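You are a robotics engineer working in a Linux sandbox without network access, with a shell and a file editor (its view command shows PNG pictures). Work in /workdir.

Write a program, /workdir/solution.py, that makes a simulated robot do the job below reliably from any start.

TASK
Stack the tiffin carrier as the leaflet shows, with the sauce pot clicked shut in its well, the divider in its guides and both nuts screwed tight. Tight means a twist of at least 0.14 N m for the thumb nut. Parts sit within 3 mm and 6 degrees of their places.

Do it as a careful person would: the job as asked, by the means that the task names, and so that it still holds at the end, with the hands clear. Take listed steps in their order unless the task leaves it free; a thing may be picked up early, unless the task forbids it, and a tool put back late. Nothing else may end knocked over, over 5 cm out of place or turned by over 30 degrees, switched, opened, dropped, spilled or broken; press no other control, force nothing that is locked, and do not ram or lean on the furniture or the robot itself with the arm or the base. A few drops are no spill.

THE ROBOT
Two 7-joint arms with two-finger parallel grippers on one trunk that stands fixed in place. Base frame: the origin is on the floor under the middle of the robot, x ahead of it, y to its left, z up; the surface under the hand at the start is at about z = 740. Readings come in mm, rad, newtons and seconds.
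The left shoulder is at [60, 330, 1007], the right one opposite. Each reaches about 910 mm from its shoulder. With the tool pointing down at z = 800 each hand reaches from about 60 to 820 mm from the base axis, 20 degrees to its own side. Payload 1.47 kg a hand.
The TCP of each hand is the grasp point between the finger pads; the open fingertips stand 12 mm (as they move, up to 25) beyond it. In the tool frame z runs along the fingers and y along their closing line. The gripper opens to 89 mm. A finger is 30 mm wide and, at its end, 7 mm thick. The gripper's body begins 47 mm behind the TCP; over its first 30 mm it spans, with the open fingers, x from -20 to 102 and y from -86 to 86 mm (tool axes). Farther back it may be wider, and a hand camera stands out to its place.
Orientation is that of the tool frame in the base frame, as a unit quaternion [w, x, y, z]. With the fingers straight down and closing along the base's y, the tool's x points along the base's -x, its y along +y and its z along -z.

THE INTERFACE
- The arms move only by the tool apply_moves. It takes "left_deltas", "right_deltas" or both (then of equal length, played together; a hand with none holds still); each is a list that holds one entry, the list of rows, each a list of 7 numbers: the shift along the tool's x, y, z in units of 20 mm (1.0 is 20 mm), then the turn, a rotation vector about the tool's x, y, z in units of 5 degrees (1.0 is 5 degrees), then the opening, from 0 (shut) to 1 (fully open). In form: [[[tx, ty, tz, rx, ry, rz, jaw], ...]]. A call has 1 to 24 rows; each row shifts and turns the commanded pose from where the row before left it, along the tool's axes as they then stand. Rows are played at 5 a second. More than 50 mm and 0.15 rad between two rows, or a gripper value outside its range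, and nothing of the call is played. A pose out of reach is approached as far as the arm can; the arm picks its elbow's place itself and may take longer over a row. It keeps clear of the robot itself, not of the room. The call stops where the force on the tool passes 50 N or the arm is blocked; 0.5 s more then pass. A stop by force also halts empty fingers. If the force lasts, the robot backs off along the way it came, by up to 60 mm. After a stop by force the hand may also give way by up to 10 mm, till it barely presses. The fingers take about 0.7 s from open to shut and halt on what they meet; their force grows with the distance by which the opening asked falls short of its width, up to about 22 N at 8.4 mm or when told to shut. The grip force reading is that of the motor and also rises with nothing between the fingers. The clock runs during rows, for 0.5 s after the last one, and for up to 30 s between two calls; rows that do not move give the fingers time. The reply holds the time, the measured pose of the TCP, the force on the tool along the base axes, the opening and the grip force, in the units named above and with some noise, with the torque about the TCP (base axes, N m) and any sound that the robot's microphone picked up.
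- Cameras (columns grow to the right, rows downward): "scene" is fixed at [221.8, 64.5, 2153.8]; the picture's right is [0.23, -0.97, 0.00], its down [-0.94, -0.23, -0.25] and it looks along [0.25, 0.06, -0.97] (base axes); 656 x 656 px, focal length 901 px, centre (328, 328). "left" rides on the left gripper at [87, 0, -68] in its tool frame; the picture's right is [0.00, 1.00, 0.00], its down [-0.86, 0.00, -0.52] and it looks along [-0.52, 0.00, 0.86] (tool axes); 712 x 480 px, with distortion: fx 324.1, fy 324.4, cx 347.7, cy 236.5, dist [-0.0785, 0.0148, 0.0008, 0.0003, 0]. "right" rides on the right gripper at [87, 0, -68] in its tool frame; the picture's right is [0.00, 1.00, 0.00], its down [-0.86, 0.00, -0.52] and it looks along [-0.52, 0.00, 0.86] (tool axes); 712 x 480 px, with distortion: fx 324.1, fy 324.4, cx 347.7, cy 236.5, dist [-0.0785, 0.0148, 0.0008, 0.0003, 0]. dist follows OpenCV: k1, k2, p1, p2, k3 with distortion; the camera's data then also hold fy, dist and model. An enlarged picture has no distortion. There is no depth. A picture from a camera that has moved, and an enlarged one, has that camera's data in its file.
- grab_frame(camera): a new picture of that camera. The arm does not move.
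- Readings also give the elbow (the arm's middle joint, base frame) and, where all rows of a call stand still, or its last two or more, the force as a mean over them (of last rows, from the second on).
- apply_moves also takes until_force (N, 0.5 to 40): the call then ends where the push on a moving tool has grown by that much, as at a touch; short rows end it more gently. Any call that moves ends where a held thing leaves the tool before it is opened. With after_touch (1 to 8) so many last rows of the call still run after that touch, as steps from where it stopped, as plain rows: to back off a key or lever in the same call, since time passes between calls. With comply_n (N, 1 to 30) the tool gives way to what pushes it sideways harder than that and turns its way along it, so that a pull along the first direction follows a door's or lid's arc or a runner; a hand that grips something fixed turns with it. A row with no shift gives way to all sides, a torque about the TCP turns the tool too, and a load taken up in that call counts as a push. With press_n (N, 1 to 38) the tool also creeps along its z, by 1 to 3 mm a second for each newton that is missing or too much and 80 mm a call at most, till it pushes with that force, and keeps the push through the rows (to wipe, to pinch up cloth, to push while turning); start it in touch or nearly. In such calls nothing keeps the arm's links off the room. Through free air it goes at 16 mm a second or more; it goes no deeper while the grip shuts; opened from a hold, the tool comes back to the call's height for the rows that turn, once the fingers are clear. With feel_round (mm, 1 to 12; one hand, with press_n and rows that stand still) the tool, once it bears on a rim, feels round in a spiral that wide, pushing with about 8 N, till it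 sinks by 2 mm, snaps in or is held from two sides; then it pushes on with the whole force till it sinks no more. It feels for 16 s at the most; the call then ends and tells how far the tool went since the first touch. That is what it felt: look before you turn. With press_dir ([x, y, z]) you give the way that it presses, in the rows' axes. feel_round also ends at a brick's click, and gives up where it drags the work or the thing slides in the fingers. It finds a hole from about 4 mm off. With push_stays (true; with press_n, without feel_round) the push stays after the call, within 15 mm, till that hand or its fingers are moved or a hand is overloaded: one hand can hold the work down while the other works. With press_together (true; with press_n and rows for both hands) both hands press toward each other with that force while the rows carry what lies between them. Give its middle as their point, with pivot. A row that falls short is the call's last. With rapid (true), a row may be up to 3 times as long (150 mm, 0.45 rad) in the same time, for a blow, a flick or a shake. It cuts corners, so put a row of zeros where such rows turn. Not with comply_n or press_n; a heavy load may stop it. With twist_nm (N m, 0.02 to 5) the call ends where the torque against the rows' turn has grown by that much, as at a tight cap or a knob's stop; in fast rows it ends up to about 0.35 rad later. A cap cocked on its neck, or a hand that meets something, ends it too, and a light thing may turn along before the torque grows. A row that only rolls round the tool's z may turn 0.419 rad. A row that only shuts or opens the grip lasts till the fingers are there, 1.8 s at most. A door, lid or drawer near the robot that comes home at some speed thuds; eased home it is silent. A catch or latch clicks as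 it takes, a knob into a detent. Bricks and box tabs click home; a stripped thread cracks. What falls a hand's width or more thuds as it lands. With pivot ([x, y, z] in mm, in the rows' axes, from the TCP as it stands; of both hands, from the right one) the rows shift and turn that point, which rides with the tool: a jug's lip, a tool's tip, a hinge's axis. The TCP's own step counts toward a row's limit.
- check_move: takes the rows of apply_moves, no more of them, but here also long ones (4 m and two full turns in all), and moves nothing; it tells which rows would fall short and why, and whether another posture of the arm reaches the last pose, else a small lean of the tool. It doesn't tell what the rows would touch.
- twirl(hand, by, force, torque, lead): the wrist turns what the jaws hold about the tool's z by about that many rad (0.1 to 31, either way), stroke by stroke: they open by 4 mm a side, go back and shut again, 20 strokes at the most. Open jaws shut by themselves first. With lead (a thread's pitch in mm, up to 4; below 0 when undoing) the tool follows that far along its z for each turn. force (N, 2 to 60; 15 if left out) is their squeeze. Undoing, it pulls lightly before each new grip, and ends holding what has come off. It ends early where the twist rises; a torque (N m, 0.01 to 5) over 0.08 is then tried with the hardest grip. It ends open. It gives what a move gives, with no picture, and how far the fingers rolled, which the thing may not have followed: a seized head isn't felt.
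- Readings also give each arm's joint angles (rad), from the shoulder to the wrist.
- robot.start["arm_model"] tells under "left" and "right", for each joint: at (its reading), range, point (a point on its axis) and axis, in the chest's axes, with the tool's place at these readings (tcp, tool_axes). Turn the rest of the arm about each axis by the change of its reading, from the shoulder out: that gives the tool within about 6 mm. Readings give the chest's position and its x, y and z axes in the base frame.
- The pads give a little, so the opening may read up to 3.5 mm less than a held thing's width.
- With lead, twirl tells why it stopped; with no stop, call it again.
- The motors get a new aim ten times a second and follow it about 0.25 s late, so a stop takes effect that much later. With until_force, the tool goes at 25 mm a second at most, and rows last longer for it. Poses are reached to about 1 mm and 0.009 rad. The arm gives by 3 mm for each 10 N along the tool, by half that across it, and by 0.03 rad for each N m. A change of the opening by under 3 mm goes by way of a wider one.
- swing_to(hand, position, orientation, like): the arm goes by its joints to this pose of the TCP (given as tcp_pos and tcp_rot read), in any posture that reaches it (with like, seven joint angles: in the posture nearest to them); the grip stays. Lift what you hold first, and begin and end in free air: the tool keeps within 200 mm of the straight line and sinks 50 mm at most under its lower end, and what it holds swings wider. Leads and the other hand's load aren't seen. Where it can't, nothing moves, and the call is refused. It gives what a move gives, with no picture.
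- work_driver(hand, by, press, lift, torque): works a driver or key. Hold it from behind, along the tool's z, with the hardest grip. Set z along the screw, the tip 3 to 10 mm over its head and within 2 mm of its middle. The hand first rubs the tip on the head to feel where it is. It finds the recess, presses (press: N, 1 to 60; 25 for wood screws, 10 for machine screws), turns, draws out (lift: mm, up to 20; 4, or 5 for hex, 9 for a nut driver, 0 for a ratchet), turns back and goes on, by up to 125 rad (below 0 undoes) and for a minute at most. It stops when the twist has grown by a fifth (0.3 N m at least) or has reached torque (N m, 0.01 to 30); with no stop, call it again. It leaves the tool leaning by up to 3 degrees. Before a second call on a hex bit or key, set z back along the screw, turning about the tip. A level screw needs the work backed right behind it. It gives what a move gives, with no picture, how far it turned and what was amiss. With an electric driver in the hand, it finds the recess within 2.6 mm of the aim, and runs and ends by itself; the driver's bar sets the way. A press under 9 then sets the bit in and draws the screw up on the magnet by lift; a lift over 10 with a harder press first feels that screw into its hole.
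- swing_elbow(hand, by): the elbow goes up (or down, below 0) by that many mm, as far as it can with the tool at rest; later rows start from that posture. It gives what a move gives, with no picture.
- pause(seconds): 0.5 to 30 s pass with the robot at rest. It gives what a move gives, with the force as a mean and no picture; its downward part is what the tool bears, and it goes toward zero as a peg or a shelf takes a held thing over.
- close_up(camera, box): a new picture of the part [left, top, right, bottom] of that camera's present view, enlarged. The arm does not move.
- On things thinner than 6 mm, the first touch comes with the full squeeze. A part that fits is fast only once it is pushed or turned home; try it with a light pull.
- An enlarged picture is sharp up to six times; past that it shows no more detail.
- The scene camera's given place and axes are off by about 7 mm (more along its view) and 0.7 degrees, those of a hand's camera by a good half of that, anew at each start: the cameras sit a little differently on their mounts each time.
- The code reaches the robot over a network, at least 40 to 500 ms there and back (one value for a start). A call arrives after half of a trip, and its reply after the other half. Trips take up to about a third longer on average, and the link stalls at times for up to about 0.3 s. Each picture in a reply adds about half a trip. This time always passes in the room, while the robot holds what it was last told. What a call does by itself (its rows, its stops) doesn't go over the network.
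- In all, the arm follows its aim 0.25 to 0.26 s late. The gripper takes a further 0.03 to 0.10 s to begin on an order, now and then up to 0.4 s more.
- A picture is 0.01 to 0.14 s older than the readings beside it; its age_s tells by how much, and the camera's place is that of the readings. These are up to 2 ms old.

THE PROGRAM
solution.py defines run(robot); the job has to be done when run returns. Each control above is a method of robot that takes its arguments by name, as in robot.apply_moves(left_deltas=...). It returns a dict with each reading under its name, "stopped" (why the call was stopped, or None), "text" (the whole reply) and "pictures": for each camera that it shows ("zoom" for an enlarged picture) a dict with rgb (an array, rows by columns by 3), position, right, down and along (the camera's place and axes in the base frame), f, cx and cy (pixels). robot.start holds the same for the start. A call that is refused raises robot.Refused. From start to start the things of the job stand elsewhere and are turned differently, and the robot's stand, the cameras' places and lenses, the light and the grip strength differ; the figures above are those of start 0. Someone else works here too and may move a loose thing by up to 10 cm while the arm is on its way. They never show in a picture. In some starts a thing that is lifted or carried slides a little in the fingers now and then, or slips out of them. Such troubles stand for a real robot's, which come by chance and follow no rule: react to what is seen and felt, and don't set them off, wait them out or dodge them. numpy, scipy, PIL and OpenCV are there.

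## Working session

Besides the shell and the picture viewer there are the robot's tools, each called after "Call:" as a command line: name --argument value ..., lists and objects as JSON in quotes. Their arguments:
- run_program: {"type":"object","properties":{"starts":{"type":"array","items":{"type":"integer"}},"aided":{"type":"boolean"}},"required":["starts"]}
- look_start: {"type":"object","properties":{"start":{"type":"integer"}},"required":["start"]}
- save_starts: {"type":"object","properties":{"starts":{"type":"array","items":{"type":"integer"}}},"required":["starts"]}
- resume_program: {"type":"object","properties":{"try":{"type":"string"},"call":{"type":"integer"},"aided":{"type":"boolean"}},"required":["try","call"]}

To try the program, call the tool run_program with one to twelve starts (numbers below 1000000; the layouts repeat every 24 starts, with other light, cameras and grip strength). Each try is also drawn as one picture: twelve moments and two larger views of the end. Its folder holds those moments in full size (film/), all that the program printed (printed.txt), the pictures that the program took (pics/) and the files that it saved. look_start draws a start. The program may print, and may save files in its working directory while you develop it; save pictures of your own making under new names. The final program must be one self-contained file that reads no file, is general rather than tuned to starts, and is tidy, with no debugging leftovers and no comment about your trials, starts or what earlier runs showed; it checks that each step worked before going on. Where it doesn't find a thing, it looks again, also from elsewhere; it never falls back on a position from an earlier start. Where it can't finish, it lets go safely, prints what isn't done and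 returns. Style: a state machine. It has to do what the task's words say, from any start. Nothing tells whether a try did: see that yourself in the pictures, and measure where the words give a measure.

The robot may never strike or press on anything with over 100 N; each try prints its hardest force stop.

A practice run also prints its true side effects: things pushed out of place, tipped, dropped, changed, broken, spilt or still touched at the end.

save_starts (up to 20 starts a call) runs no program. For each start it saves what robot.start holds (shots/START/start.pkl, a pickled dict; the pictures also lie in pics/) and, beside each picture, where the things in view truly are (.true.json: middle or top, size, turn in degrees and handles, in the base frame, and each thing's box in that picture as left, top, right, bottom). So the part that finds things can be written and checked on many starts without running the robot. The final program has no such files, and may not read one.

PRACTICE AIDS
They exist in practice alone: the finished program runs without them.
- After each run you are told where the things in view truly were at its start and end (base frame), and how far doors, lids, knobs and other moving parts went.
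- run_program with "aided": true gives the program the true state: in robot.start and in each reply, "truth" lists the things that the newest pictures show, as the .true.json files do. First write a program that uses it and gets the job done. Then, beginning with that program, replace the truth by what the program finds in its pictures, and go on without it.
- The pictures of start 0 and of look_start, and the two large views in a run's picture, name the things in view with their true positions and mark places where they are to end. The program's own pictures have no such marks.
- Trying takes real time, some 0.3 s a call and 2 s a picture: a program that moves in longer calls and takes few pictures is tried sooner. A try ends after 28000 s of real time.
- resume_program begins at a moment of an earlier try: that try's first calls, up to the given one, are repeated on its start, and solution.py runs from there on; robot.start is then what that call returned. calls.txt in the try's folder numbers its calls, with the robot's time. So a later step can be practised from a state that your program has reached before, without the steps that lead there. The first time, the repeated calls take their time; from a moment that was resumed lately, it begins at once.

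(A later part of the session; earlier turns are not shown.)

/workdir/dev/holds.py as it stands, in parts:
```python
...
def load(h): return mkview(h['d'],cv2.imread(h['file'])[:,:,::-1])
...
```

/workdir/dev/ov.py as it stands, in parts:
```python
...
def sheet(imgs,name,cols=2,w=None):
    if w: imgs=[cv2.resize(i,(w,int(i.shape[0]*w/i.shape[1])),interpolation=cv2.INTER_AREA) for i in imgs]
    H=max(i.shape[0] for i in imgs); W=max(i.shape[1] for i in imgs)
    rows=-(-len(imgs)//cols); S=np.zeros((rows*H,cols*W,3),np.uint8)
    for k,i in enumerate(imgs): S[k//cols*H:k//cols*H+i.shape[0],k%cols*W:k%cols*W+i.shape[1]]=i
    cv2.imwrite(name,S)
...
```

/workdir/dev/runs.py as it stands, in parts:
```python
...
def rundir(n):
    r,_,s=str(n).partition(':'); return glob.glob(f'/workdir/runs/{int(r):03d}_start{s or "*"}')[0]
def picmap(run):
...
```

Call:
run_program --starts '[170,171,172,173,174,175,176,177,178,179,180,181]'

```text
start 170: the program ran to its end; ended at 1380 s after 876 calls; force stops 0; side effects: none; picture: runs/036_start170/film.png
truly, at the start (base frame, mm): tiffin frame middle [613.0, 161.0, 832.0], turned -72.0 degrees; green tiffin tin middle [528.0, 369.0, 762.0], turned -70.0 degrees; yellow tiffin tin middle [756.0, 397.0, 762.0], turned -177.0 degrees; pink tiffin tin middle [377.0, -21.0, 762.0], turned -74.0 degrees; divider middle [761.0, 140.0, 761.0], turned -66.0 degrees; sauce pot middle [745.0, 232.0, 752.0], turned -141.0 degrees; tiffin lid middle [622.0, -44.0, 752.0], turned -99.0 degrees; tiffin handle middle [836.0, -162.0, 761.0], turned -179.0 degrees; sauce pot stopper middle [426.0, 127.0, 747.0], turned 91.0 degrees; thumb nut middle [830.0, 21.0, 748.0], turned 138.0 degrees; thumb nut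 middle [444.0, 217.0, 748.0], turned -17.0 degrees; pink hood middle [560.0, -255.0, 763.0], turned -90.0 degrees; teal hood middle [645.0, -255.0, 763.0], turned -90.0 degrees
truly, at the end (base frame, mm): tiffin frame middle [613.0, 163.0, 832.0], turned -73.0 degrees; green tiffin tin middle [613.0, 163.0, 770.0], turned 107.0 degrees; yellow tiffin tin middle [612.0, 163.0, 811.0], turned -73.0 degrees; pink tiffin tin middle [614.0, 164.0, 852.0], turned -73.0 degrees; tiffin lid middle [613.0, 164.0, 883.0], turned -82.0 degrees; tiffin handle middle [613.0, 163.0, 916.0], turned 107.0 degrees; thumb nut middle [593.0, 229.0, 908.0], turned 174.0 degrees; thumb nut middle [633.0, 97.0, 908.0], turned -60.0 degrees; pink baby bottle middle [560.0, -425.0, 796.0], turned -90.0 degrees; pink collar middle [560.0, -340.0, 749.0], turned -90.0 degrees
PICK: the pink tin is no longer where it was

start 171: the program ran to its end; ended at 1449 s after 906 calls; force stops 0; side effects: none; picture: runs/036_start171/film.png
truly, at the start (base frame, mm): tiffin frame middle [614.0, 142.0, 832.0], turned -103.0 degrees; green tiffin tin middle [599.0, 359.0, 762.0], turned -91.0 degrees; yellow tiffin tin middle [742.0, 349.0, 762.0], turned 84.0 degrees; pink tiffin tin middle [427.0, -111.0, 762.0], turned -70.0 degrees; divider middle [744.0, 185.0, 761.0], turned -76.0 degrees; sauce pot middle [481.0, 286.0, 752.0], turned -169.0 degrees; tiffin lid middle [677.0, -64.0, 752.0], turned -57.0 degrees; tiffin handle middle [846.0, -211.0, 761.0], turned 63.0 degrees; sauce pot stopper middle [427.0, 26.0, 747.0], turned 23.0 degrees; thumb nut middle [421.0, 229.0, 748.0], turned -63.0 degrees; thumb nut middle [407.0, 167.0, 748.0], turned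 179.0 degrees; pink hood middle [560.0, -255.0, 763.0], turned -90.0 degrees; teal hood middle [645.0, -255.0, 763.0], turned -90.0 degrees; pink collar middle [560.0, -340.0, 749.0], turned -90.0 degrees; yellow hood middle [730.0, -255.0, 763.0], turned -90.0 degrees; teal collar middle [645.0, -340.0, 749.0], turned -90.0 degrees
truly, at the end (base frame, mm): tiffin frame middle [612.0, 142.0, 832.0], turned -104.0 degrees; green tiffin tin middle [613.0, 141.0, 770.0], turned -104.0 degrees; yellow tiffin tin middle [612.0, 142.0, 811.0], turned 76.0 degrees; pink tiffin tin middle [613.0, 141.0, 852.0], turned -104.0 degrees; tiffin lid middle [613.0, 140.0, 883.0], turned -41.0 degrees; tiffin handle middle [612.0, 142.0, 916.0], turned 77.0 degrees; thumb nut middle [596.0, 75.0, 908.0], turned -121.0 degrees; thumb nut middle [629.0, 209.0, 908.0], turned 173.0 degrees; pink baby bottle middle [560.0, -425.0, 796.0], turned -90.0 degrees; pink collar middle [560.0, -340.0, 749.0], turned -90.0 degrees
PICK: the pink tin is no longer where it was

start 172: the program ran to its end; ended at 1341 s after 1027 calls; force stops 0; side effects: none; picture: runs/036_start172/film.png
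truly, at the start (base frame, mm): tiffin frame middle [637.0, 221.0, 832.0], turned -83.0 degrees; green tiffin tin middle [393.0, 430.0, 762.0], turned -4.0 degrees; yellow tiffin tin middle [716.0, 453.0, 762.0], turned 21.0 degrees; pink tiffin tin middle [527.0, -15.0, 762.0], turned -152.0 degrees; divider middle [756.0, 252.0, 761.0], turned -100.0 degrees; sauce pot middle [562.0, 381.0, 752.0], turned -90.0 degrees; tiffin lid middle [707.0, 38.0, 752.0], turned -102.0 degrees; tiffin handle middle [730.0, -65.0, 761.0], turned 1.0 degrees; sauce pot stopper middle [458.0, 292.0, 747.0], turned 138.0 degrees; thumb nut middle [484.0, 165.0, 748.0], turned -99.0 degrees; thumb nut middle [814.0, 238.0, 748.0], turned -26.0 degrees; pink hood middle [560.0, -155.0, 763.0], turned -90.0 degrees; teal hood middle [645.0, -155.0, 763.0], turned -90.0 degrees; pink collar middle [560.0, -240.0, 749.0], turned -90.0 degrees; yellow hood middle [730.0, -155.0, 763.0], turned -90.0 degrees; pink baby bottle middle [560.0, -325.0, 796.0], turned -90.0 degrees
truly, at the end (base frame, mm): tiffin frame middle [636.0, 220.0, 832.0], turned -85.0 degrees; green tiffin tin middle [636.0, 220.0, 770.0], turned -85.0 degrees; yellow tiffin tin middle [636.0, 220.0, 811.0], turned -85.0 degrees; pink tiffin tin middle [637.0, 221.0, 852.0], turned -85.0 degrees; tiffin lid middle [638.0, 220.0, 883.0], turned -78.0 degrees; tiffin handle middle [636.0, 219.0, 916.0], turned 95.0 degrees; thumb nut middle [629.0, 289.0, 908.0], turned -68.0 degrees; thumb nut middle [642.0, 152.0, 908.0], turned -84.0 degrees; pink baby bottle middle [560.0, -325.0, 796.0], turned -90.0 degrees; blue powder pot middle [560.0, -630.0, 761.0], turned -90.0 degrees
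CHECK: the stopper does not sit in its seat
SET_DOWN: the right hand was stopped: stopped in row 9 (right hand): the held thing left the tool; the commanded pose is now the measured one

start 173: the program ran to its end; ended at 1326 s after 886 calls; force stops 0; side effects: none; picture: runs/036_start173/film.png
truly, at the start (base frame, mm): tiffin frame middle [630.0, 140.0, 832.0], turned -90.0 degrees; green tiffin tin middle [396.0, 334.0, 762.0], turned 125.0 degrees; yellow tiffin tin middle [705.0, 357.0, 762.0], turned -44.0 degrees; pink tiffin tin middle [545.0, -56.0, 762.0], turned 89.0 degrees; divider middle [790.0, 133.0, 761.0], turned -120.0 degrees; sauce pot middle [531.0, 205.0, 752.0], turned 24.0 degrees; tiffin lid middle [723.0, -59.0, 752.0], turned -11.0 degrees; tiffin handle middle [894.0, -120.0, 761.0], turned 82.0 degrees; sauce pot stopper middle [484.0, 90.0, 747.0], turned 130.0 degrees; thumb nut middle [722.0, 43.0, 748.0], turned -124.0 degrees; thumb nut middle [763.0, 224.0, 748.0], turned -172.0 degrees; pink hood middle [560.0, -255.0, 763.0], turned -90.0 degrees; teal hood middle [645.0, -255.0, 763.0], turned -90.0 degrees; pink collar middle [560.0, -340.0, 749.0], turned -90.0 degrees; pink baby bottle middle [560.0, -425.0, 796.0], turned -90.0 degrees; yellow hood middle [730.0, -255.0, 763.0], turned -90.0 degrees
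truly, at the end (base frame, mm): tiffin frame middle [629.0, 140.0, 832.0], turned -90.0 degrees; green tiffin tin middle [630.0, 139.0, 770.0], turned -90.0 degrees; yellow tiffin tin middle [630.0, 140.0, 811.0], turned -90.0 degrees; pink tiffin tin middle [630.0, 140.0, 852.0], turned -90.0 degrees; tiffin lid middle [630.0, 140.0, 883.0], turned 4.0 degrees; tiffin handle middle [628.0, 139.0, 916.0], turned -90.0 degrees; thumb nut middle [629.0, 71.0, 908.0], turned -79.0 degrees; thumb nut middle [629.0, 209.0, 908.0], turned -152.0 degrees; pink baby bottle middle [560.0, -425.0, 796.0], turned -90.0 degrees; pink collar middle [560.0, -340.0, 749.0], turned -90.0 degrees

start 174: the program ran to its end; ended at 1342 s after 866 calls; force stops 0; side effects: none; picture: runs/036_start174/film.png
truly, at the start (base frame, mm): tiffin frame middle [593.0, 154.0, 832.0], turned -92.0 degrees; green tiffin tin middle [525.0, 380.0, 762.0], turned -150.0 degrees; yellow tiffin tin middle [726.0, 354.0, 762.0], turned -80.0 degrees; pink tiffin tin middle [572.0, -64.0, 762.0], turned 87.0 degrees; divider middle [718.0, 83.0, 761.0], turned -127.0 degrees; sauce pot middle [409.0, 97.0, 752.0], turned -142.0 degrees; tiffin lid middle [727.0, -63.0, 752.0], turned -143.0 degrees; tiffin handle middle [841.0, -185.0, 761.0], turned 7.0 degrees; sauce pot stopper middle [474.0, 251.0, 747.0], turned 172.0 degrees; thumb nut middle [410.0, 152.0, 748.0], turned 97.0 degrees; thumb nut middle [460.0, 154.0, 748.0], turned 164.0 degrees; pink hood middle [560.0, -255.0, 763.0], turned -90.0 degrees; teal hood middle [645.0, -255.0, 763.0], turned -90.0 degrees; pink collar middle [560.0, -340.0, 749.0], turned -90.0 degrees; divider holder middle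 [718.0, 83.0, 748.0], turned -127.0 degrees; yellow hood middle [730.0, -255.0, 763.0], turned -90.0 degrees
truly, at the end (base frame, mm): tiffin frame middle [591.0, 155.0, 832.0], turned -92.0 degrees; green tiffin tin middle [592.0, 153.0, 770.0], turned -92.0 degrees; yellow tiffin tin middle [592.0, 154.0, 811.0], turned -92.0 degrees; pink tiffin tin middle [592.0, 155.0, 852.0], turned -91.0 degrees; tiffin lid middle [594.0, 154.0, 883.0], turned -130.0 degrees; tiffin handle middle [592.0, 155.0, 916.0], turned 89.0 degrees; thumb nut middle [589.0, 86.0, 908.0], turned 79.0 degrees; thumb nut middle [593.0, 224.0, 908.0], turned 120.0 degrees; pink baby bottle middle [560.0, -425.0, 796.0], turned -90.0 degrees; pink collar middle [560.0, -340.0, 749.0], turned -90.0 degrees

start 175: the program ran to its end; ended at 1535 s after 857 calls; force stops 0; side effects: none; picture: runs/036_start175/film.png
truly, at the start (base frame, mm): tiffin frame middle [622.0, 235.0, 832.0], turned 89.0 degrees; green tiffin tin middle [506.0, 461.0, 762.0], turned 178.0 degrees; yellow tiffin tin middle [763.0, 451.0, 762.0], turned 73.0 degrees; pink tiffin tin middle [445.0, -53.0, 762.0], turned -8.0 degrees; divider middle [726.0, 251.0, 761.0], turned -98.0 degrees; sauce pot middle [489.0, 248.0, 752.0], turned 78.0 degrees; tiffin lid middle [646.0, 5.0, 752.0], turned 62.0 degrees; tiffin handle middle [802.0, -147.0, 761.0], turned 5.0 degrees; sauce pot stopper middle [750.0, 128.0, 747.0], turned 46.0 degrees; thumb nut middle [392.0, 230.0, 748.0], turned -106.0 degrees; thumb nut middle [425.0, 142.0, 748.0], turned -170.0 degrees; pink hood middle [560.0, -205.0, 763.0], turned -90.0 degrees; teal hood middle [645.0, -205.0, 763.0], turned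 -90.0 degrees; divider holder middle [726.0, 251.0, 748.0], turned -98.0 degrees; pink collar middle [560.0, -290.0, 749.0], turned -90.0 degrees; pink baby bottle middle [560.0, -375.0, 796.0], turned -90.0 degrees
truly, at the end (base frame, mm): tiffin frame middle [622.0, 236.0, 832.0], turned 88.0 degrees; green tiffin tin middle [623.0, 235.0, 770.0], turned -92.0 degrees; yellow tiffin tin middle [622.0, 235.0, 811.0], turned 88.0 degrees; pink tiffin tin middle [622.0, 235.0, 852.0], turned 88.0 degrees; tiffin lid middle [623.0, 234.0, 883.0], turned 90.0 degrees; tiffin handle middle [622.0, 235.0, 916.0], turned 88.0 degrees; thumb nut middle [620.0, 167.0, 908.0], turned -136.0 degrees; thumb nut middle [624.0, 305.0, 908.0], turned -171.0 degrees; pink baby bottle middle [560.0, -375.0, 796.0], turned -90.0 degrees

start 176: the program ran to its end; ended at 1253 s after 893 calls; force stops 0; side effects: none; picture: runs/036_start176/film.png
truly, at the start (base frame, mm): tiffin frame middle [634.0, 153.0, 832.0], turned -93.0 degrees; green tiffin tin middle [583.0, 382.0, 762.0], turned -82.0 degrees; yellow tiffin tin middle [755.0, 386.0, 762.0], turned -5.0 degrees; pink tiffin tin middle [520.0, -119.0, 762.0], turned 95.0 degrees; divider middle [755.0, 126.0, 761.0], turned -75.0 degrees; sauce pot middle [497.0, 188.0, 752.0], turned -116.0 degrees; tiffin lid middle [702.0, -34.0, 752.0], turned 81.0 degrees; tiffin handle middle [869.0, -212.0, 761.0], turned -8.0 degrees; sauce pot stopper middle [492.0, 95.0, 747.0], turned 28.0 degrees; thumb nut middle [411.0, 176.0, 748.0], turned -103.0 degrees; thumb nut middle [451.0, 36.0, 748.0], turned -10.0 degrees; pink hood middle [560.0, -255.0, 763.0], turned -90.0 degrees
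truly, at the end (base frame, mm): tiffin frame middle [633.0, 153.0, 832.0], turned -93.0 degrees; green tiffin tin middle [634.0, 153.0, 770.0], turned 87.0 degrees; yellow tiffin tin middle [633.0, 153.0, 811.0], turned -93.0 degrees; pink tiffin tin middle [633.0, 153.0, 852.0], turned 87.0 degrees; tiffin lid middle [633.0, 153.0, 883.0], turned 94.0 degrees; tiffin handle middle [634.0, 153.0, 916.0], turned 87.0 degrees; thumb nut middle [638.0, 222.0, 908.0], turned -123.0 degrees; thumb nut middle [629.0, 84.0, 908.0], turned -15.0 degrees; pink collar middle [560.0, -340.0, 749.0], turned -90.0 degrees

start 177: the program ran to its end; ended at 1310 s after 898 calls; force stops 0; side effects: none; picture: runs/036_start177/film.png
truly, at the start (base frame, mm): tiffin frame middle [576.0, 162.0, 832.0], turned 78.0 degrees; green tiffin tin middle [588.0, 355.0, 762.0], turned -95.0 degrees; yellow tiffin tin middle [759.0, 419.0, 762.0], turned -1.0 degrees; pink tiffin tin middle [519.0, -59.0, 762.0], turned 30.0 degrees; divider middle [762.0, 206.0, 761.0], turned -100.0 degrees; sauce pot middle [470.0, 389.0, 752.0], turned -57.0 degrees; tiffin lid middle [746.0, -54.0, 752.0], turned -94.0 degrees; tiffin handle middle [859.0, -190.0, 761.0], turned -19.0 degrees; sauce pot stopper middle [626.0, -188.0, 747.0], turned -66.0 degrees; thumb nut middle [454.0, 185.0, 748.0], turned 74.0 degrees; thumb nut middle [698.0, 271.0, 748.0], turned -40.0 degrees; pink baby bottle middle [560.0, -425.0, 796.0], turned -90.0 degrees; bottle caddy middle [640.0, -575.0, 756.0], turned -90.0 degrees; blue powder pot middle [560.0, -730.0, 761.0], turned -90.0 degrees; teal baby bottle middle [645.0, -425.0, 796.0], turned -90.0 degrees; yellow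 baby bottle middle [730.0, -425.0, 796.0], turned -90.0 degrees
truly, at the end (base frame, mm): tiffin frame middle [575.0, 163.0, 832.0], turned 78.0 degrees; green tiffin tin middle [576.0, 162.0, 770.0], turned -102.0 degrees; yellow tiffin tin middle [575.0, 164.0, 811.0], turned 78.0 degrees; pink tiffin tin middle [575.0, 164.0, 852.0], turned 78.0 degrees; tiffin lid middle [576.0, 165.0, 883.0], turned -76.0 degrees; tiffin handle middle [576.0, 163.0, 916.0], turned 78.0 degrees; thumb nut middle [590.0, 230.0, 908.0], turned 137.0 degrees; thumb nut middle [561.0, 96.0, 908.0], turned -67.0 degrees; pink baby bottle middle [560.0, -425.0, 796.0], turned -90.0 degrees; pink collar middle [560.0, -340.0, 749.0], turned -90.0 degrees

start 178: the program ran to its end; ended at 1177 s after 891 calls; force stops 0; side effects: none; picture: runs/036_start178/film.png
truly, at the start (base frame, mm): tiffin frame middle [641.0, 170.0, 832.0], turned -85.0 degrees; green tiffin tin middle [583.0, 353.0, 762.0], turned -93.0 degrees; yellow tiffin tin middle [728.0, 381.0, 762.0], turned -82.0 degrees; pink tiffin tin middle [489.0, -77.0, 762.0], turned 121.0 degrees; divider middle [774.0, 170.0, 761.0], turned -90.0 degrees; sauce pot middle [381.0, 267.0, 752.0], turned -79.0 degrees; tiffin lid middle [680.0, -18.0, 752.0], turned -73.0 degrees; tiffin handle middle [848.0, -121.0, 761.0], turned 0.0 degrees; sauce pot stopper middle [508.0, 73.0, 747.0], turned 126.0 degrees; thumb nut middle [517.0, 165.0, 748.0], turned -122.0 degrees; thumb nut middle [389.0, 117.0, 748.0], turned 85.0 degrees; pink hood middle [560.0, -255.0, 763.0], turned -90.0 degrees; teal hood middle [645.0, -255.0, 763.0], turned -90.0 degrees; yellow hood middle [730.0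, -255.0, 763.0], turned -90.0 degrees; pink collar middle [560.0, -340.0, 749.0], turned -90.0 degrees; teal collar middle [645.0, -340.0, 749.0], turned -90.0 degrees
truly, at the end (base frame, mm): tiffin frame middle [641.0, 171.0, 832.0], turned -86.0 degrees; green tiffin tin middle [641.0, 171.0, 770.0], turned -86.0 degrees; yellow tiffin tin middle [641.0, 171.0, 811.0], turned -86.0 degrees; pink tiffin tin middle [642.0, 171.0, 852.0], turned 94.0 degrees; tiffin lid middle [642.0, 171.0, 883.0], turned -54.0 degrees; tiffin handle middle [641.0, 170.0, 916.0], turned -86.0 degrees; thumb nut middle [636.0, 239.0, 908.0], turned -73.0 degrees; thumb nut middle [646.0, 102.0, 908.0], turned 65.0 degrees; pink baby bottle middle [560.0, -425.0, 796.0], turned -90.0 degrees; pink collar middle [560.0, -340.0, 749.0], turned -90.0 degrees

start 179: the program ran to its end; ended at 1523 s after 983 calls; force stops 0; side effects: none; picture: runs/036_start179/film.png
truly, at the start (base frame, mm): tiffin frame middle [652.0, 139.0, 832.0], turned -85.0 degrees; green tiffin tin middle [487.0, 355.0, 762.0], turned 176.0 degrees; yellow tiffin tin middle [730.0, 323.0, 762.0], turned 177.0 degrees; pink tiffin tin middle [493.0, -120.0, 762.0], turned -160.0 degrees; divider middle [755.0, 191.0, 761.0], turned -89.0 degrees; sauce pot middle [501.0, 170.0, 752.0], turned 36.0 degrees; tiffin lid middle [683.0, -58.0, 752.0], turned -158.0 degrees; tiffin handle middle [854.0, -163.0, 761.0], turned -163.0 degrees; sauce pot stopper middle [819.0, 146.0, 747.0], turned 157.0 degrees; thumb nut middle [575.0, 18.0, 748.0], turned -120.0 degrees; thumb nut middle [548.0, 106.0, 748.0], turned -14.0 degrees; pink hood middle [560.0, -255.0, 763.0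], turned -90.0 degrees; teal hood middle [645.0, -255.0, 763.0], turned -90.0 degrees; pink collar middle [560.0, -340.0, 749.0], turned -90.0 degrees; yellow hood middle [730.0, -255.0, 763.0], turned -90.0 degrees; teal collar middle [645.0, -340.0, 749.0], turned -90.0 degrees
truly, at the end (base frame, mm): tiffin frame middle [650.0, 137.0, 832.0], turned -85.0 degrees; green tiffin tin middle [651.0, 137.0, 770.0], turned 95.0 degrees; yellow tiffin tin middle [651.0, 137.0, 811.0], turned -85.0 degrees; pink tiffin tin middle [651.0, 137.0, 852.0], turned -85.0 degrees; tiffin lid middle [651.0, 137.0, 883.0], turned -126.0 degrees; tiffin handle middle [650.0, 136.0, 917.0], turned 95.0 degrees; thumb nut middle [644.0, 205.0, 907.0], turned -130.0 degrees; thumb nut middle [655.0, 68.0, 908.0], turned -174.0 degrees; pink collar middle [560.0, -340.0, 749.0], turned -90.0 degrees
ALIGN: the left hand was stopped: stopped in row 7 (left hand): the held thing left the tool; the commanded pose is now the measured one
SCREW: the nut is not seen on its post
RETAKE: the nut has left the fingers
FIND_PART: the nut is nowhere to be seen
SCREW: the nut is not seen on its post
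RETAKE: the nut has left the fingers
FIND_PART: the nut is nowhere to be seen
RETAKE: the nut has left the fingers
FIND_PART: the nut is nowhere to be seen
Not done: the nut

start 180: the program ran to its end; ended at 1439 s after 1014 calls; force stops 0; side effects: none; picture: runs/036_start180/film.png
truly, at the start (base frame, mm): tiffin frame middle [618.0, 121.0, 832.0], turned -78.0 degrees; green tiffin tin middle [433.0, 347.0, 762.0], turned -78.0 degrees; yellow tiffin tin middle [742.0, 377.0, 762.0], turned 75.0 degrees; pink tiffin tin middle [569.0, -74.0, 762.0], turned -86.0 degrees; divider middle [797.0, 128.0, 761.0], turned -107.0 degrees; sauce pot middle [614.0, 426.0, 752.0], turned 24.0 degrees; tiffin lid middle [713.0, -52.0, 752.0], turned -79.0 degrees; tiffin handle middle [877.0, -172.0, 761.0], turned -38.0 degrees; sauce pot stopper middle [480.0, 101.0, 747.0], turned 35.0 degrees; thumb nut middle [419.0, 110.0, 748.0], turned -68.0 degrees; thumb nut middle [501.0, 213.0, 748.0], turned -68.0 degrees; pink hood middle [560.0, -255.0, 763.0], turned -90.0 degrees; teal hood middle [645.0, -255.0, 763.0], turned -90.0 degrees; pink collar middle [560.0, -340.0, 749.0], turned -90.0 degrees
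truly, at the end (base frame, mm): tiffin frame middle [619.0, 123.0, 832.0], turned -82.0 degrees; green tiffin tin middle [620.0, 124.0, 770.0], turned 98.0 degrees; yellow tiffin tin middle [620.0, 124.0, 811.0], turned -82.0 degrees; pink tiffin tin middle [620.0, 123.0, 852.0], turned -82.0 degrees; tiffin lid middle [620.0, 123.0, 883.0], turned -102.0 degrees; tiffin handle middle [620.0, 123.0, 916.0], turned -82.0 degrees; thumb nut middle [609.0, 191.0, 908.0], turned -74.0 degrees; thumb nut middle [629.0, 55.0, 908.0], turned -125.0 degrees; pink baby bottle middle [560.0, -425.0, 796.0], turned -90.0 degrees; pink collar middle [560.0, -340.0, 749.0], turned -90.0 degrees
ALIGN: the left arm was stopped: stopped (left hand): the held thing left the tool; the commanded pose is now the measured one
ALIGN: the left hand was stopped: stopped in row 1 (left hand): the held thing left the tool; the commanded pose is now the measured one
SET_DOWN: the right hand was stopped: stopped in row 1 (right hand): the held thing left the tool; the commanded pose is now the measured one

start 181: the program ran to its end; ended at 1257 s after 866 calls; force stops 0; side effects: none; picture: runs/036_start181/film.png
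truly, at the start (base frame, mm): tiffin frame middle [572.0, 206.0, 832.0], turned 179.0 degrees; green tiffin tin middle [580.0, 434.0, 762.0], turned -93.0 degrees; yellow tiffin tin middle [758.0, 424.0, 762.0], turned 168.0 degrees; pink tiffin tin middle [386.0, 33.0, 762.0], turned 68.0 degrees; divider middle [743.0, 193.0, 761.0], turned -95.0 degrees; sauce pot middle [499.0, 311.0, 752.0], turned -53.0 degrees; tiffin lid middle [642.0, 47.0, 752.0], turned -80.0 degrees; tiffin handle middle [744.0, -93.0, 761.0], turned -4.0 degrees; sauce pot stopper middle [401.0, 264.0, 747.0], turned -51.0 degrees; thumb nut middle [792.0, 107.0, 748.0], turned 11.0 degrees; thumb nut middle [371.0, 343.0, 748.0], turned -2.0 degrees; pink hood middle [560.0, -155.0, 763.0], turned -90.0 degrees; teal hood middle [645.0, -155.0, 763.0], turned -90.0 degrees; yellow hood middle [730.0, -155.0, 763.0], turned -90.0 degrees; pink collar middle [560.0, -240.0, 749.0], turned -90.0 degrees; teal collar middle [645.0, -240.0, 749.0], turned -90.0 degrees
truly, at the end (base frame, mm): tiffin frame middle [575.0, 208.0, 832.0], turned 177.0 degrees; green tiffin tin middle [575.0, 208.0, 770.0], turned 177.0 degrees; yellow tiffin tin middle [576.0, 208.0, 811.0], turned 176.0 degrees; pink tiffin tin middle [575.0, 207.0, 852.0], turned -3.0 degrees; tiffin lid middle [574.0, 208.0, 883.0], turned -68.0 degrees; tiffin handle middle [574.0, 207.0, 916.0], turned -3.0 degrees; thumb nut middle [506.0, 211.0, 908.0], turned 150.0 degrees; thumb nut middle [644.0, 204.0, 908.0], turned -50.0 degrees; blue powder pot middle [560.0, -630.0, 761.0], turned -90.0 degrees
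```

```bash
cd /workdir; ls runs/036_start179 | head; wc -l runs/036_start179/calls.txt; sed -n '1,3p' runs/036_start179/calls.txt | cut -c1-250; cat dev/runs.py; cat dev/sh.py
```

```text
calls.txt
film
film.png
pics
printed.txt
solution.py
983 runs/036_start179/calls.txt
1 1.1 s apply_moves
2 3.4 s swing_to
3 4.4 s apply_moves
import glob,re,os
def rundir(n):
    r,_,s=str(n).partition(':'); return glob.glob(f'/workdir/runs/{int(r):03d}_start{s or "*"}')[0]
def picmap(run):
    if not os.path.exists(run+'/out.txt'):
        calls=[int(l.split()[0]) for l in open(run+'/calls.txt') if l.split()[3] in ('grab_frame','close_up')]
        files=sorted(glob.glob(run+'/pics/*.png'),key=lambda f:int(os.path.basename(f).split('_')[0]))
        files=[f for f in files if not os.path.basename(f).startswith('000')]
        return dict(zip(calls[::-1],files[::-1]))
    calls=[int(m.group(1)) for l in open(run+'/out.txt') if (m:=re.match(r'  #(\d+) (grab_frame|close_up)',l)) and 'REFUSED' not in l]
    files=sorted(glob.glob(run+'/pics/*.png'),key=lambda f:int(os.path.basename(f).split('_')[0]))
    files=[f for f in files if not os.path.basename(f).startswith('000')]
    return dict(zip(calls[::-1],files[::-1]))
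import sys,cv2,numpy as np,glob
exec(open('/workdir/dev/ov.py').read()+open('/workdir/dev/runs.py').read())
run=rundir(sys.argv[1]); pm=picmap(run); ims=[]; cols=2; w=None
for a in sys.argv[2:]:
    if a[0]=='c': cols=int(a[1:]); continue
    if a[0]=='w': w=int(a[1:]); continue
    if a[0]=='@': run=rundir(a[1:]); pm=picmap(run); continue
    raw=a[0]=='r'; n=int(a.lstrip('r'))
    f=[] if raw else sorted(glob.glob(f'{run}/f{n:04d}_*.jpg'))
    if f: i=cv2.imread(f[-1])
    else: i=cv2.imread(pm[n]); i=np.clip(i*1.35,0,255).astype(np.uint8)
    cv2.putText(i,a,(5,20),0,0.7,(255,0,255),2); ims.append(i)
sheet(ims,'/workdir/dev/o.png',cols,w)
```

```bash
cd /workdir; awk '$1>640{printf "%s:%s%s ",$1,substr($4,1,2),($4=="close_up"?"("$2")\n":"")}' runs/036_start179/calls.txt | cut -c1-220
```

```text
641:pa 642:cl(1027.7)
 643:ap 644:ap 645:ap 646:ap 647:pa 648:cl(1038.9)
 649:ap 650:ap 651:ap 652:ap 653:pa 654:cl(1050.4)
 655:ap 656:ap 657:ap 658:ap 659:pa 660:cl(1061.4)
 661:ap 662:ap 663:ap 664:ap 665:pa 666:cl(1072.8)
 667:ap 668:ap 669:ap 670:ap 671:pa 672:cl(1084.8)
 673:ap 674:ap 675:ap 676:ap 677:ap 678:pa 679:cl(1096.9)
 680:ap 681:ap 682:ap 683:ap 684:pa 685:cl(1108.3)
 686:ap 687:ap 688:ap 689:ap 690:pa 691:cl(1119.5)
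 692:ap 693:ap 694:ap 695:ap 696:ap 697:pa 698:cl(1131.9)
 699:ap 700:ap 701:ap 702:ap 703:pa 704:cl(1140.7)
 705:ap 706:ap 707:ap 708:ap 709:pa 710:pa 711:ap 712:pa 713:pa 714:ap 715:pa 716:pa 717:ap 718:pa 719:pa 720:ap 721:pa 722:pa 723:ap 724:pa 725:pa 726:ap 727:pa 728:pa 729:ap 730:pa 731:pa 732:ap 733:pa 734:pa 735:ap 73
 738:ap 739:ap 740:ap 741:sw 742:ap 743:pa 744:gr 745:cl(1192.0)
 746:ap 747:sw 748:ap 749:pa 750:gr 751:cl(1197.8)
 752:ap 753:ap 754:sw 755:ap 756:pa 757:cl(1206.9)
 758:ap 759:ap 760:ap 761:pa 762:cl(1213.9)
 763:ap 764:ap 765:pa 766:ap 767:ap 768:ap 769:ap 770:ap 771:sw 772:ap 773:pa 774:gr 775:cl(1231.3)
 776:ap 777:sw 778:ap 779:pa 780:gr 781:ap 782:sw 783:ap 784:pa 785:gr 786:cl(1243.9)
 787:ap 788:ap 789:sw 790:ap 791:pa 792:cl(1254.0)
 793:ap 794:ap 795:ap 796:pa 797:cl(1260.8)
 798:ap 799:ap 800:sw 801:ap 802:pa 803:cl(1269.7)
 804:cl(1270.2)
 805:ap 806:ap 807:pa 808:cl(1274.4)
 809:ap 810:ap 811:pa 812:cl(1280.3)
 813:ap 814:ap 815:ap 816:ap 817:ap 818:pa 819:cl(1295.0)
 820:ap 821:ap 822:sw 823:ap 824:pa 825:cl(1304.0)
 826:ap 827:ap 828:pa 829:ap 830:ap 831:ap 832:sw 833:ap 834:pa 835:gr 836:cl(1320.6)
 837:ap 838:sw 839:ap 840:pa 841:gr 842:ap 843:sw 844:ap 845:pa 846:gr 847:ap 848:sw 849:ap 850:pa 851:gr 852:ap 853:sw 854:ap 855:pa 856:gr 857:ap 858:sw 859:sw 860:sw 861:ap 862:pa 863:gr 864:ap 865:sw 866:ap 867:pa 86
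 875:ap 876:ap 877:pa 878:cl(1378.2)
 879:ap 880:ap 881:pa 882:cl(1384.2)
 883:ap 884:ap 885:sw 886:ap 887:pa 888:cl(1393.0)
 889:ap 890:ap 891:pa 892:ap 893:ap 894:ap 895:sw 896:ap 897:pa 898:gr 899:cl(1409.4)
 900:ap 901:sw 902:ap 903:pa 904:gr 905:ap 906:sw 907:ap 908:pa 909:gr 910:ap 911:sw 912:ap 913:pa 914:gr 915:ap 916:sw 917:ap 918:pa 919:gr 920:ap 921:sw 922:sw 923:sw 924:ap 925:pa 926:gr 927:ap 928:sw 929:ap 930:pa 93
 938:ap 939:ap 940:pa 941:ap 942:ap 943:ap 944:sw 945:ap 946:pa 947:gr 948:cl(1476.6)
 949:ap 950:sw 951:ap 952:pa 953:gr 954:ap 955:sw 956:ap 957:pa 958:gr 959:ap 960:sw 961:ap 962:pa 963:gr 964:ap 965:sw 966:ap 967:pa 968:gr 969:ap 970:sw 971:sw 972:sw 973:ap 974:pa 975:gr 976:ap 977:sw 978:ap 979:pa 98
```

```bash
cd /workdir; python3 dev/sh.py 036:179 757 762 780 786 792 797 808 812 819 825 878 882 c3 w620
```

```text
(no output)
```

View /workdir/dev/o.png

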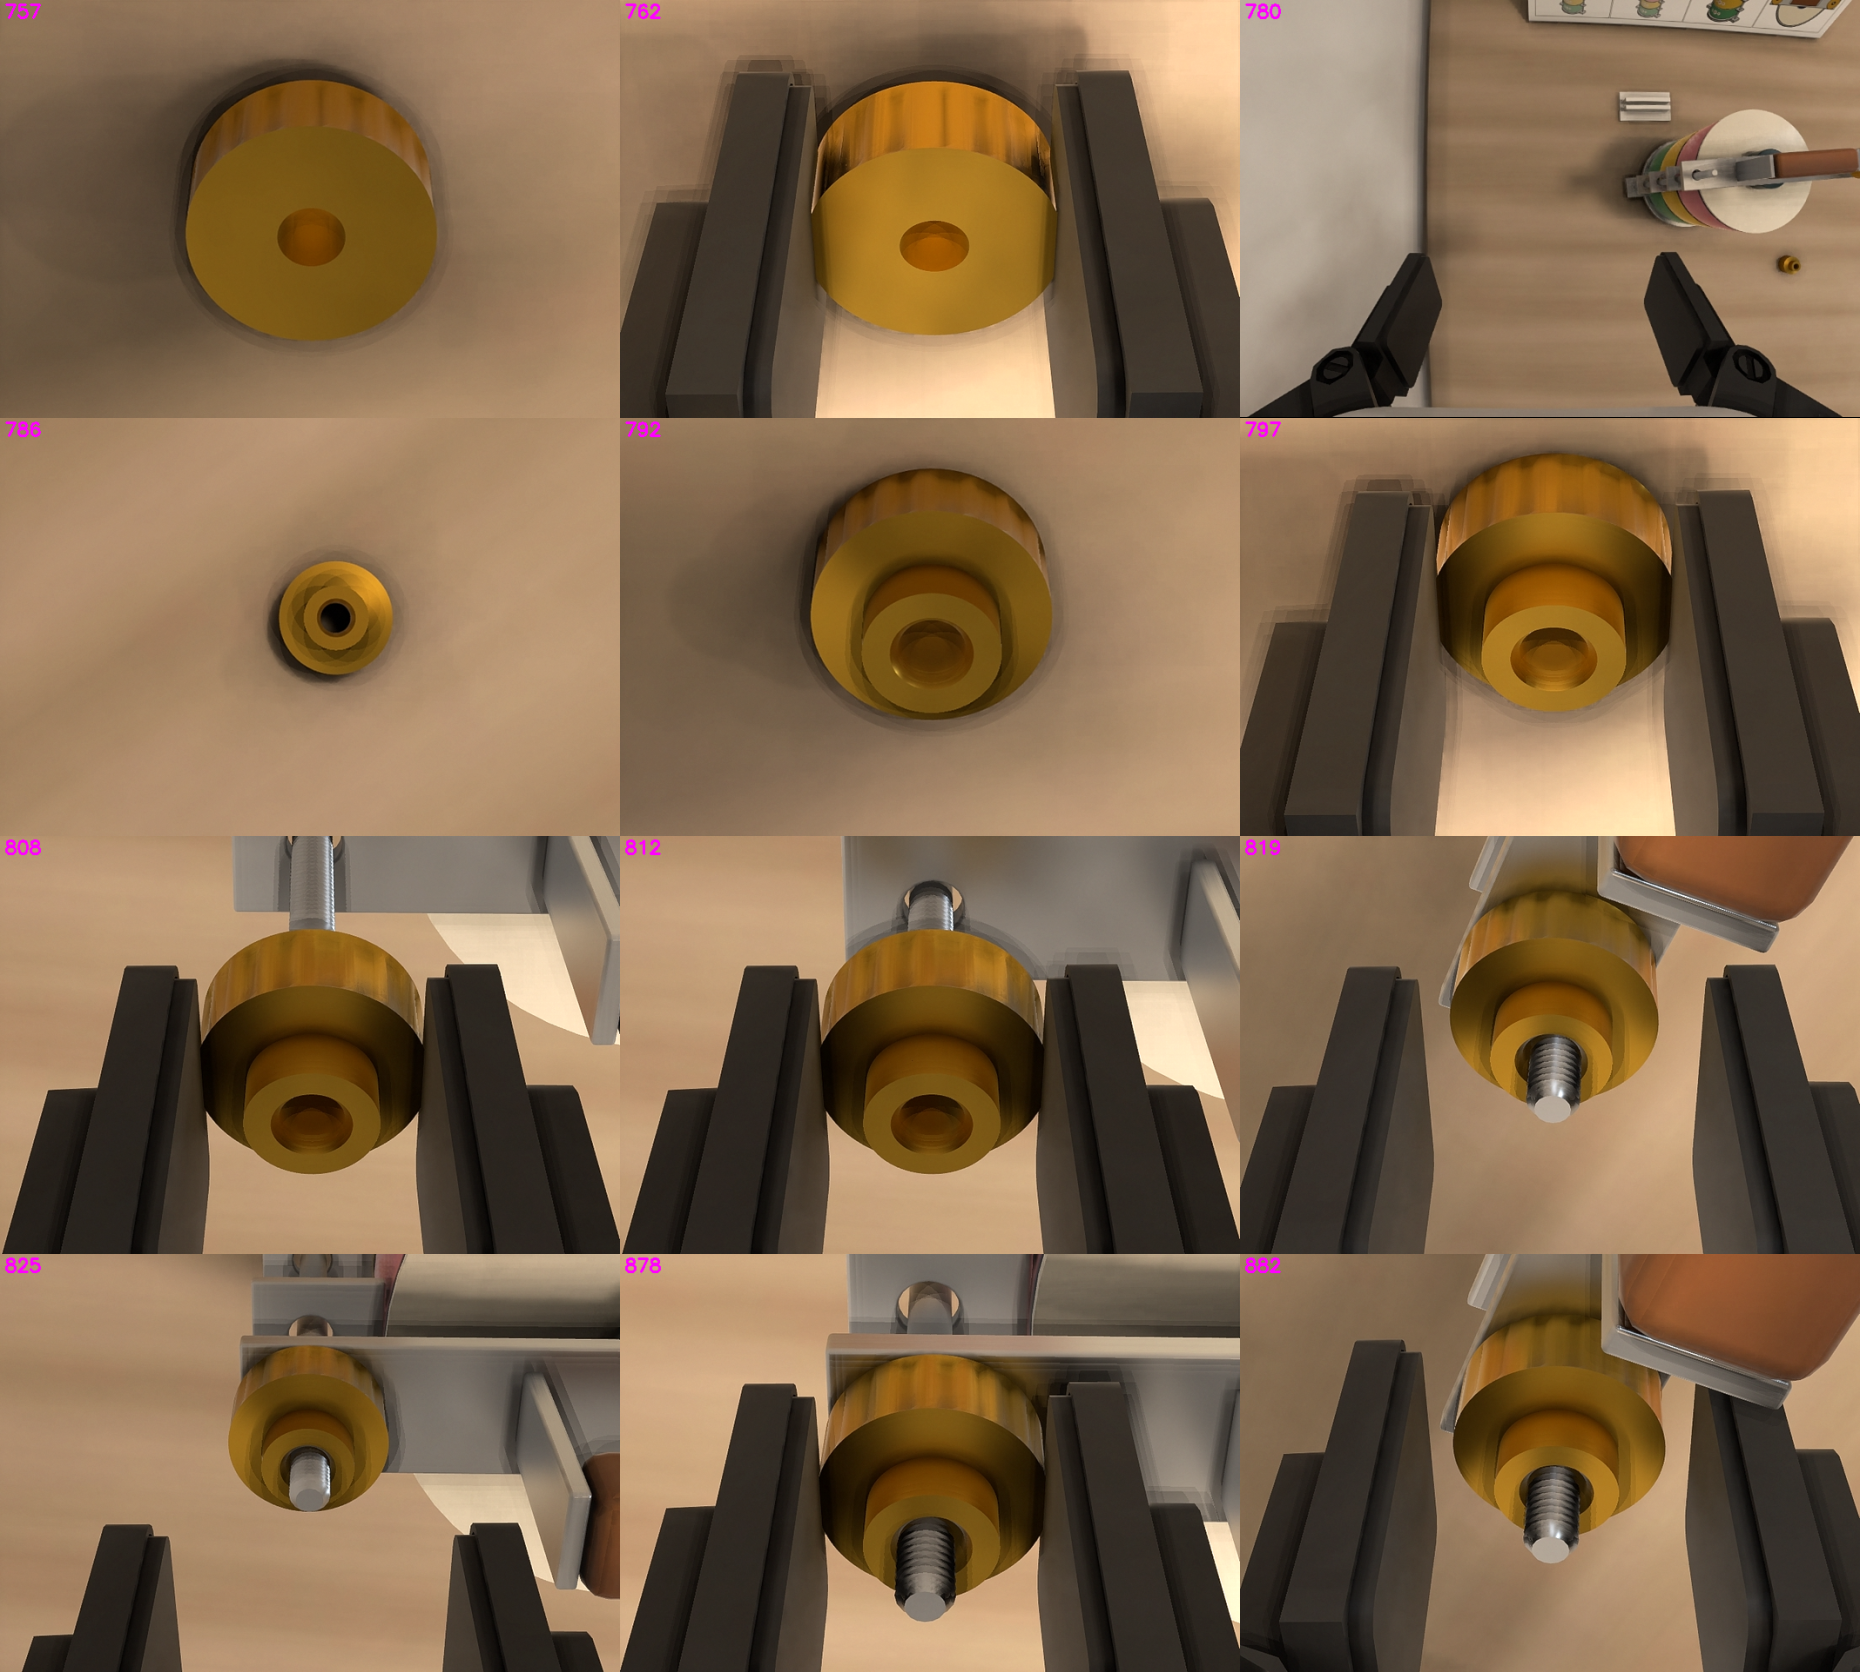

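```bash
cd /workdir; sed -n 172,300p src/b_parts.py; grep -n "def nut_edges" -B32 -A12 src/b_parts.py
```

```text
@dataclass(frozen=True)
class Grip:
    """How to take a part: its width there, the fingertips' height, and spots as (x, y, heading).

    If the part has `tipped` about its x by some angle, these are given in the axes that it had before.
    """
    width: float
    tips: float
    spots: tuple
    tipped: float = 0.0

    def tools(self, lean=0.0):
        """The tool's poses in the part's frame, the tips leaning out to the camera's side."""
        untip = pose(rotation=turn(-X_AXIS * self.tipped))
        for x, y, heading in self.spots:
            rotation = tool_down(heading, lean, heading)
            ahead = np.clip(25 * np.sin(lean), -9, 9) * np.cos(lean)
            tips = [x + ahead * np.cos(heading), y + ahead * np.sin(heading), self.tips + 15 * abs(np.sin(lean))]
            yield untip @ pose(tips - rotation[:, 2] * tip_reach(self.width), rotation)


def by_rim(*angles):
    spots = [(54.3 * np.cos(a), 54.3 * np.sin(a), a + side) for a in np.radians([*angles, *np.add(angles, 180)])
             for side in (-QUARTER, QUARTER)]
    return Grip(4.8, 24.0, tuple(spots))


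def all_round(width, tips):
    return Grip(width, tips, tuple((0, 0, heading) for heading in np.arange(24) * 15 * DEG))


def across(width, tips, heading=0.0, y=0.0, tipped=0.0):
    return Grip(width, tips, ((0, y, heading), (0, y, heading + np.pi)), tipped)


@dataclass(frozen=True)
class Kind:
    """What is known of a part: its look, its bulk as upright cylinders (x, radius, top), its grips."""
    name: str
    colour: str
    edges: object
    bulk: tuple
    grips: tuple = ()
    round: bool = False

    @property
    def radius(self):
        return max(abs(x) + radius for x, radius, _ in self.bulk)

    @property
    def height(self):
        return max(top for _, _, top in self.bulk)

    @property
    def outline(self):
        """Points round the part, with a little to spare."""
        return np.vstack([ring(radius + 3, z, 12) + X_AXIS * x for x, radius, top in self.bulk for z in (0, top)])


TIN_BULK = ((0, 57, 45), (-POST_X, 15, 40), (POST_X, 15, 40))
FRAME = Kind('frame', 'steel', frame_edges, ((0, 60, 8), (-POST_X, 16, 6), (POST_X, 16, 6),
                                             (-POST_X, 3, POST_TOP), (POST_X, 3, POST_TOP)))
GREEN_TIN = Kind('green tin', 'green', tin_edges, TIN_BULK, (by_rim(90),))
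YELLOW_TIN = Kind('yellow tin', 'gold', tin_edges, TIN_BULK, (by_rim(62, 118),))
PINK_TIN = Kind('pink tin', 'pink', tin_edges, TIN_BULK, (by_rim(90),))
POT = Kind('sauce pot', 'orange', pot_edges, ((0, 18, 25),), (all_round(36, 10),), True)
STOPPER = Kind('stopper', 'blue', stopper_edges, ((0, 18, 15),), (all_round(36, 7.3),), True)
DIVIDER = Kind('divider', 'red', divider_edges, tuple((x, 6, 34) for x in range(-44, 45, 11)), (across(3, 17),))
LID = Kind('lid', 'dark', lid_edges, ((0, 56, 6), (0, 17, 24)), (all_round(33.6, 9),), True)
HANDLE = Kind('handle', 'wood', handle_edges,
              tuple((x, 14, 43 if abs(x) < 30 else 4) for x in range(-69, 70, 23)),
              (across(18, 24), across(71, 18, QUARTER)))
NUT = Kind('nut', 'gold', nut_edges, ((0, 12.5, 17),), (all_round(25, 7),), True)
TINS = (GREEN_TIN, YELLOW_TIN, PINK_TIN)


@dataclass(frozen=True)
class Tipped:
    """How a part lies that has tipped over.

    It is turned about its x by `angle`; its origin is `height` over the table and `aside` from the middle of
    its coloured body. With the grip `righting` it can be stood up; with `grips` it stays lying.
    """
    angle: float
    height: float
    aside: float
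    righting: Grip
    grips: tuple

    def at(self, point, yaw):
        """The part's pose when its coloured body lies at this point."""
        lying = pose((0, self.aside, self.height), turn(X_AXIS * self.angle))
        return level_pose([*point[:2], TABLE_Z], yaw) @ lying


NUT_RIGHTING = Grip(25, -11, ((0, -23.1, -QUARTER),), QUARTER)
TIPPED = {
    HANDLE: [Tipped(94.3 * DEG, 12.2, 35.0, Grip(71, -7, ((0, -31.6, -QUARTER),), QUARTER),
                    (across(71, -6, QUARTER, -32, QUARTER), across(43, -5, 0, -21.5, QUARTER)))],
    NUT: [Tipped(QUARTER, 12.5, 8.5, NUT_RIGHTING,
                 (across(25, -10, QUARTER, -12, QUARTER), across(17, -10, 0, -8.5, QUARTER))),
          Tipped(49 * DEG, 5.0, 8.5, NUT_RIGHTING, (across(25, -2.5, QUARTER, -9, 49 * DEG),))],
}


def tipped_as(kind, place):
    """How a part at this pose has tipped over; None if it stands."""
    return next((way for way in TIPPED.get(kind, ()) if abs(tilt_of(place) - way.angle) < 10 * DEG), None)


@dataclass(frozen=True)
class Step:
    """One step of the leaflet: a part and its seat, in the frame's axes.

    The part is led to its seat by `guide`, which it first meets `entry` mm higher up. A tin's foot
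    then has to find the tin that it `nests` in. `push` is the force that seats the part, and
    `leeway` how far over its seat it may then seem to be.
    """
    kind: Kind
    guide: Kind
    z: float
    entry: float
    nests: Kind = None
    x: float = 0.0
    yaw: float = 0.0
    push: float = 3.0
    leeway: float = 2.0

71-
72-
73-def post_edges(eye, lowest, places=(-POST_X, POST_X)):
74-    edges = []
75-    for x in places:
76-        edges += flanks(eye, POST_RADIUS, lowest, POST_TOP - 3, 'any', 16, x)
77-        edges.append(arc(2, POST_TOP, 'any', 16, x=x))
78-    return edges
79-
80-
81-def frame_edges(eye):
82-    edges = [arc(60, 6.7, 'steel', 30, (a + 0.3, a + np.pi - 0.3)) for a in (0, np.pi)]
83-    for side in (-1, 1):
84-        edges += lug(side, 62, 81, 13, 6, holed=False)
85-    return edges + post_edges(eye, 30)
86-
87-
88-def tin_edges(eye):
89-    edges = [arc(TIN_INSIDE, TIN_HEIGHT, 'cream', 80)]
90-    for side in (-1, 1):
91-        edges += lug(side, 61, 80, 11, EAR_TOP)
92-    return edges
93-
94-
95-def pot_edges(eye):
96-    return cylinder(eye, 18, 0, 25, 'orange') + [arc(16.5, 25, 'any', 36), arc(18, 25, 'any', 16, facing(eye, 24))]
97-
98-
99-def stopper_edges(eye):
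100-    return cylinder(eye, 18, 6.3, 14.1, 'blue') + [arc(17.5, 14.6, 'any', 14, facing(eye, 24))]
101-
102-
103:def nut_edges(eye):
104-    if from_the_side(eye):
105-        near = np.add(facing(eye, 12.5), (0.3, -0.3))
106-        return [*(arc(radius, z, 'any', 12, near) for radius, z in ((12.5, 17), (12.5, 7), (BOSS_RADIUS, 0))),
107-                *flanks(eye, 12.5, 8, 16, 'gold', 8), *flanks(eye, BOSS_RADIUS, 0.5, 4, 'gold', 6)]
108-    return cylinder(eye, 12.5, 7, 17, 'gold') + [arc(3.35, 17, 'any', 14),
109-                                                 arc(12.5, 17, 'any', 14, facing(eye, 18))]
110-
111-
112-def lid_edges(eye):
113-    return cylinder(eye, 16.8, 11, 23.7, 'any') + [arc(56, 6, 'cream', 70)]
114-
115-
```

```bash
cd /workdir; cat > dev/fin1.py <<'EOF'
import sys,json,cv2,numpy as np,glob
exec(open('/workdir/dev/ov.py').read()+open('/workdir/dev/runs.py').read())
ims=[]
for run in sorted(glob.glob(f'/workdir/runs/{sys.argv[1]}_start*')):
    pm=picmap(run); got=[]
    for n in sorted(pm):
        if 'zoom' not in pm[n]: continue
        j=json.load(open(pm[n][:-4]+'.json')); j=j.get('camera',j)
        p,a=np.array(j['position']),np.array(j['along'])
        if abs(p[2]+280*a[2]-793)<6 and a[2]<-0.96: got.append((n,p.round(),a.round(2)))
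    print(run[-3:],[g[0] for g in got])
EOF
ls runs/036_start170/pics | sed -n '20,26p'; cat $(ls runs/036_start170/pics/*zoom*.json | head -1); python3 dev/fin1.py 036
```

```text
031_zoom.png
038_left.json
038_left.png
043_zoom.json
043_zoom.png
047_zoom.json
047_zoom.png
{"position": [615.3, 159.1, 1120.4], "right": [-0.291, -0.9567, 0.0013], "down": [-0.9567, 0.291, 0.0022], "along": [-0.0025, -0.0005, -1.0], "f": 834.3, "cx": 354.0, "cy": 238.0, "age_s": 0.029}170 [326]
171 [340]
172 [331, 337, 444]
173 []
174 [321]
175 []
176 [320]
177 [371]
178 [326]
179 [366]
180 [433]
181 [326]
```

```bash
cd /workdir; cat > dev/fin1.py <<'EOF'
import sys,json,cv2,numpy as np,glob
exec(open('/workdir/dev/ov.py').read()+open('/workdir/dev/runs.py').read())
ims=[]
for run in sorted(glob.glob(f'/workdir/runs/{sys.argv[1]}_start*')):
    pm=picmap(run); got=[]
    for n in sorted(pm):
        if 'zoom' in pm[n] or n+1 not in pm or n<200: continue
        j=json.load(open(pm[n][:-4]+'.json'))
        p,a=np.array(j['position']),np.array(j['along'])
        if abs(p[2]+280*a[2]-793)<11:
            im=cv2.imread(pm[n+1]).astype(int); red=((im[...,2]>1.7*im[...,1])&(im[...,2]>1.7*im[...,0])&(im[...,2]>50)&(im[...,1]<1.35*im[...,0]+6)).sum()
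            if red>500: got.append(n+1)
    print(run[-3:],got)
    if got:
        i=np.clip(cv2.imread(pm[got[-1]])*1.2,0,255).astype(np.uint8); cv2.putText(i,f'{run[-3:]} #{got[-1]}',(5,25),0,0.9,(255,0,255),2); ims.append(i)
sheet(ims,'/workdir/dev/o.png',4,480)
EOF
python3 dev/fin1.py 036; cp dev/o.png dev/o2.png; python3 dev/sh.py 036:172 $(python3 - <<'EOF'
exec(open('/workdir/dev/runs.py').read())
pm=picmap(rundir('036:172')); print(*[n for n in sorted(pm) if 195<n<290 and 'zoom' in pm[n]][:16])
EOF
) c4 w460
```

```text
170 [326]
171 [340]
172 [444]
173 [328]
174 [321]
175 [373]
176 [320]
177 [371]
178 [326]
179 [366]
180 [433]
181 [326]
```

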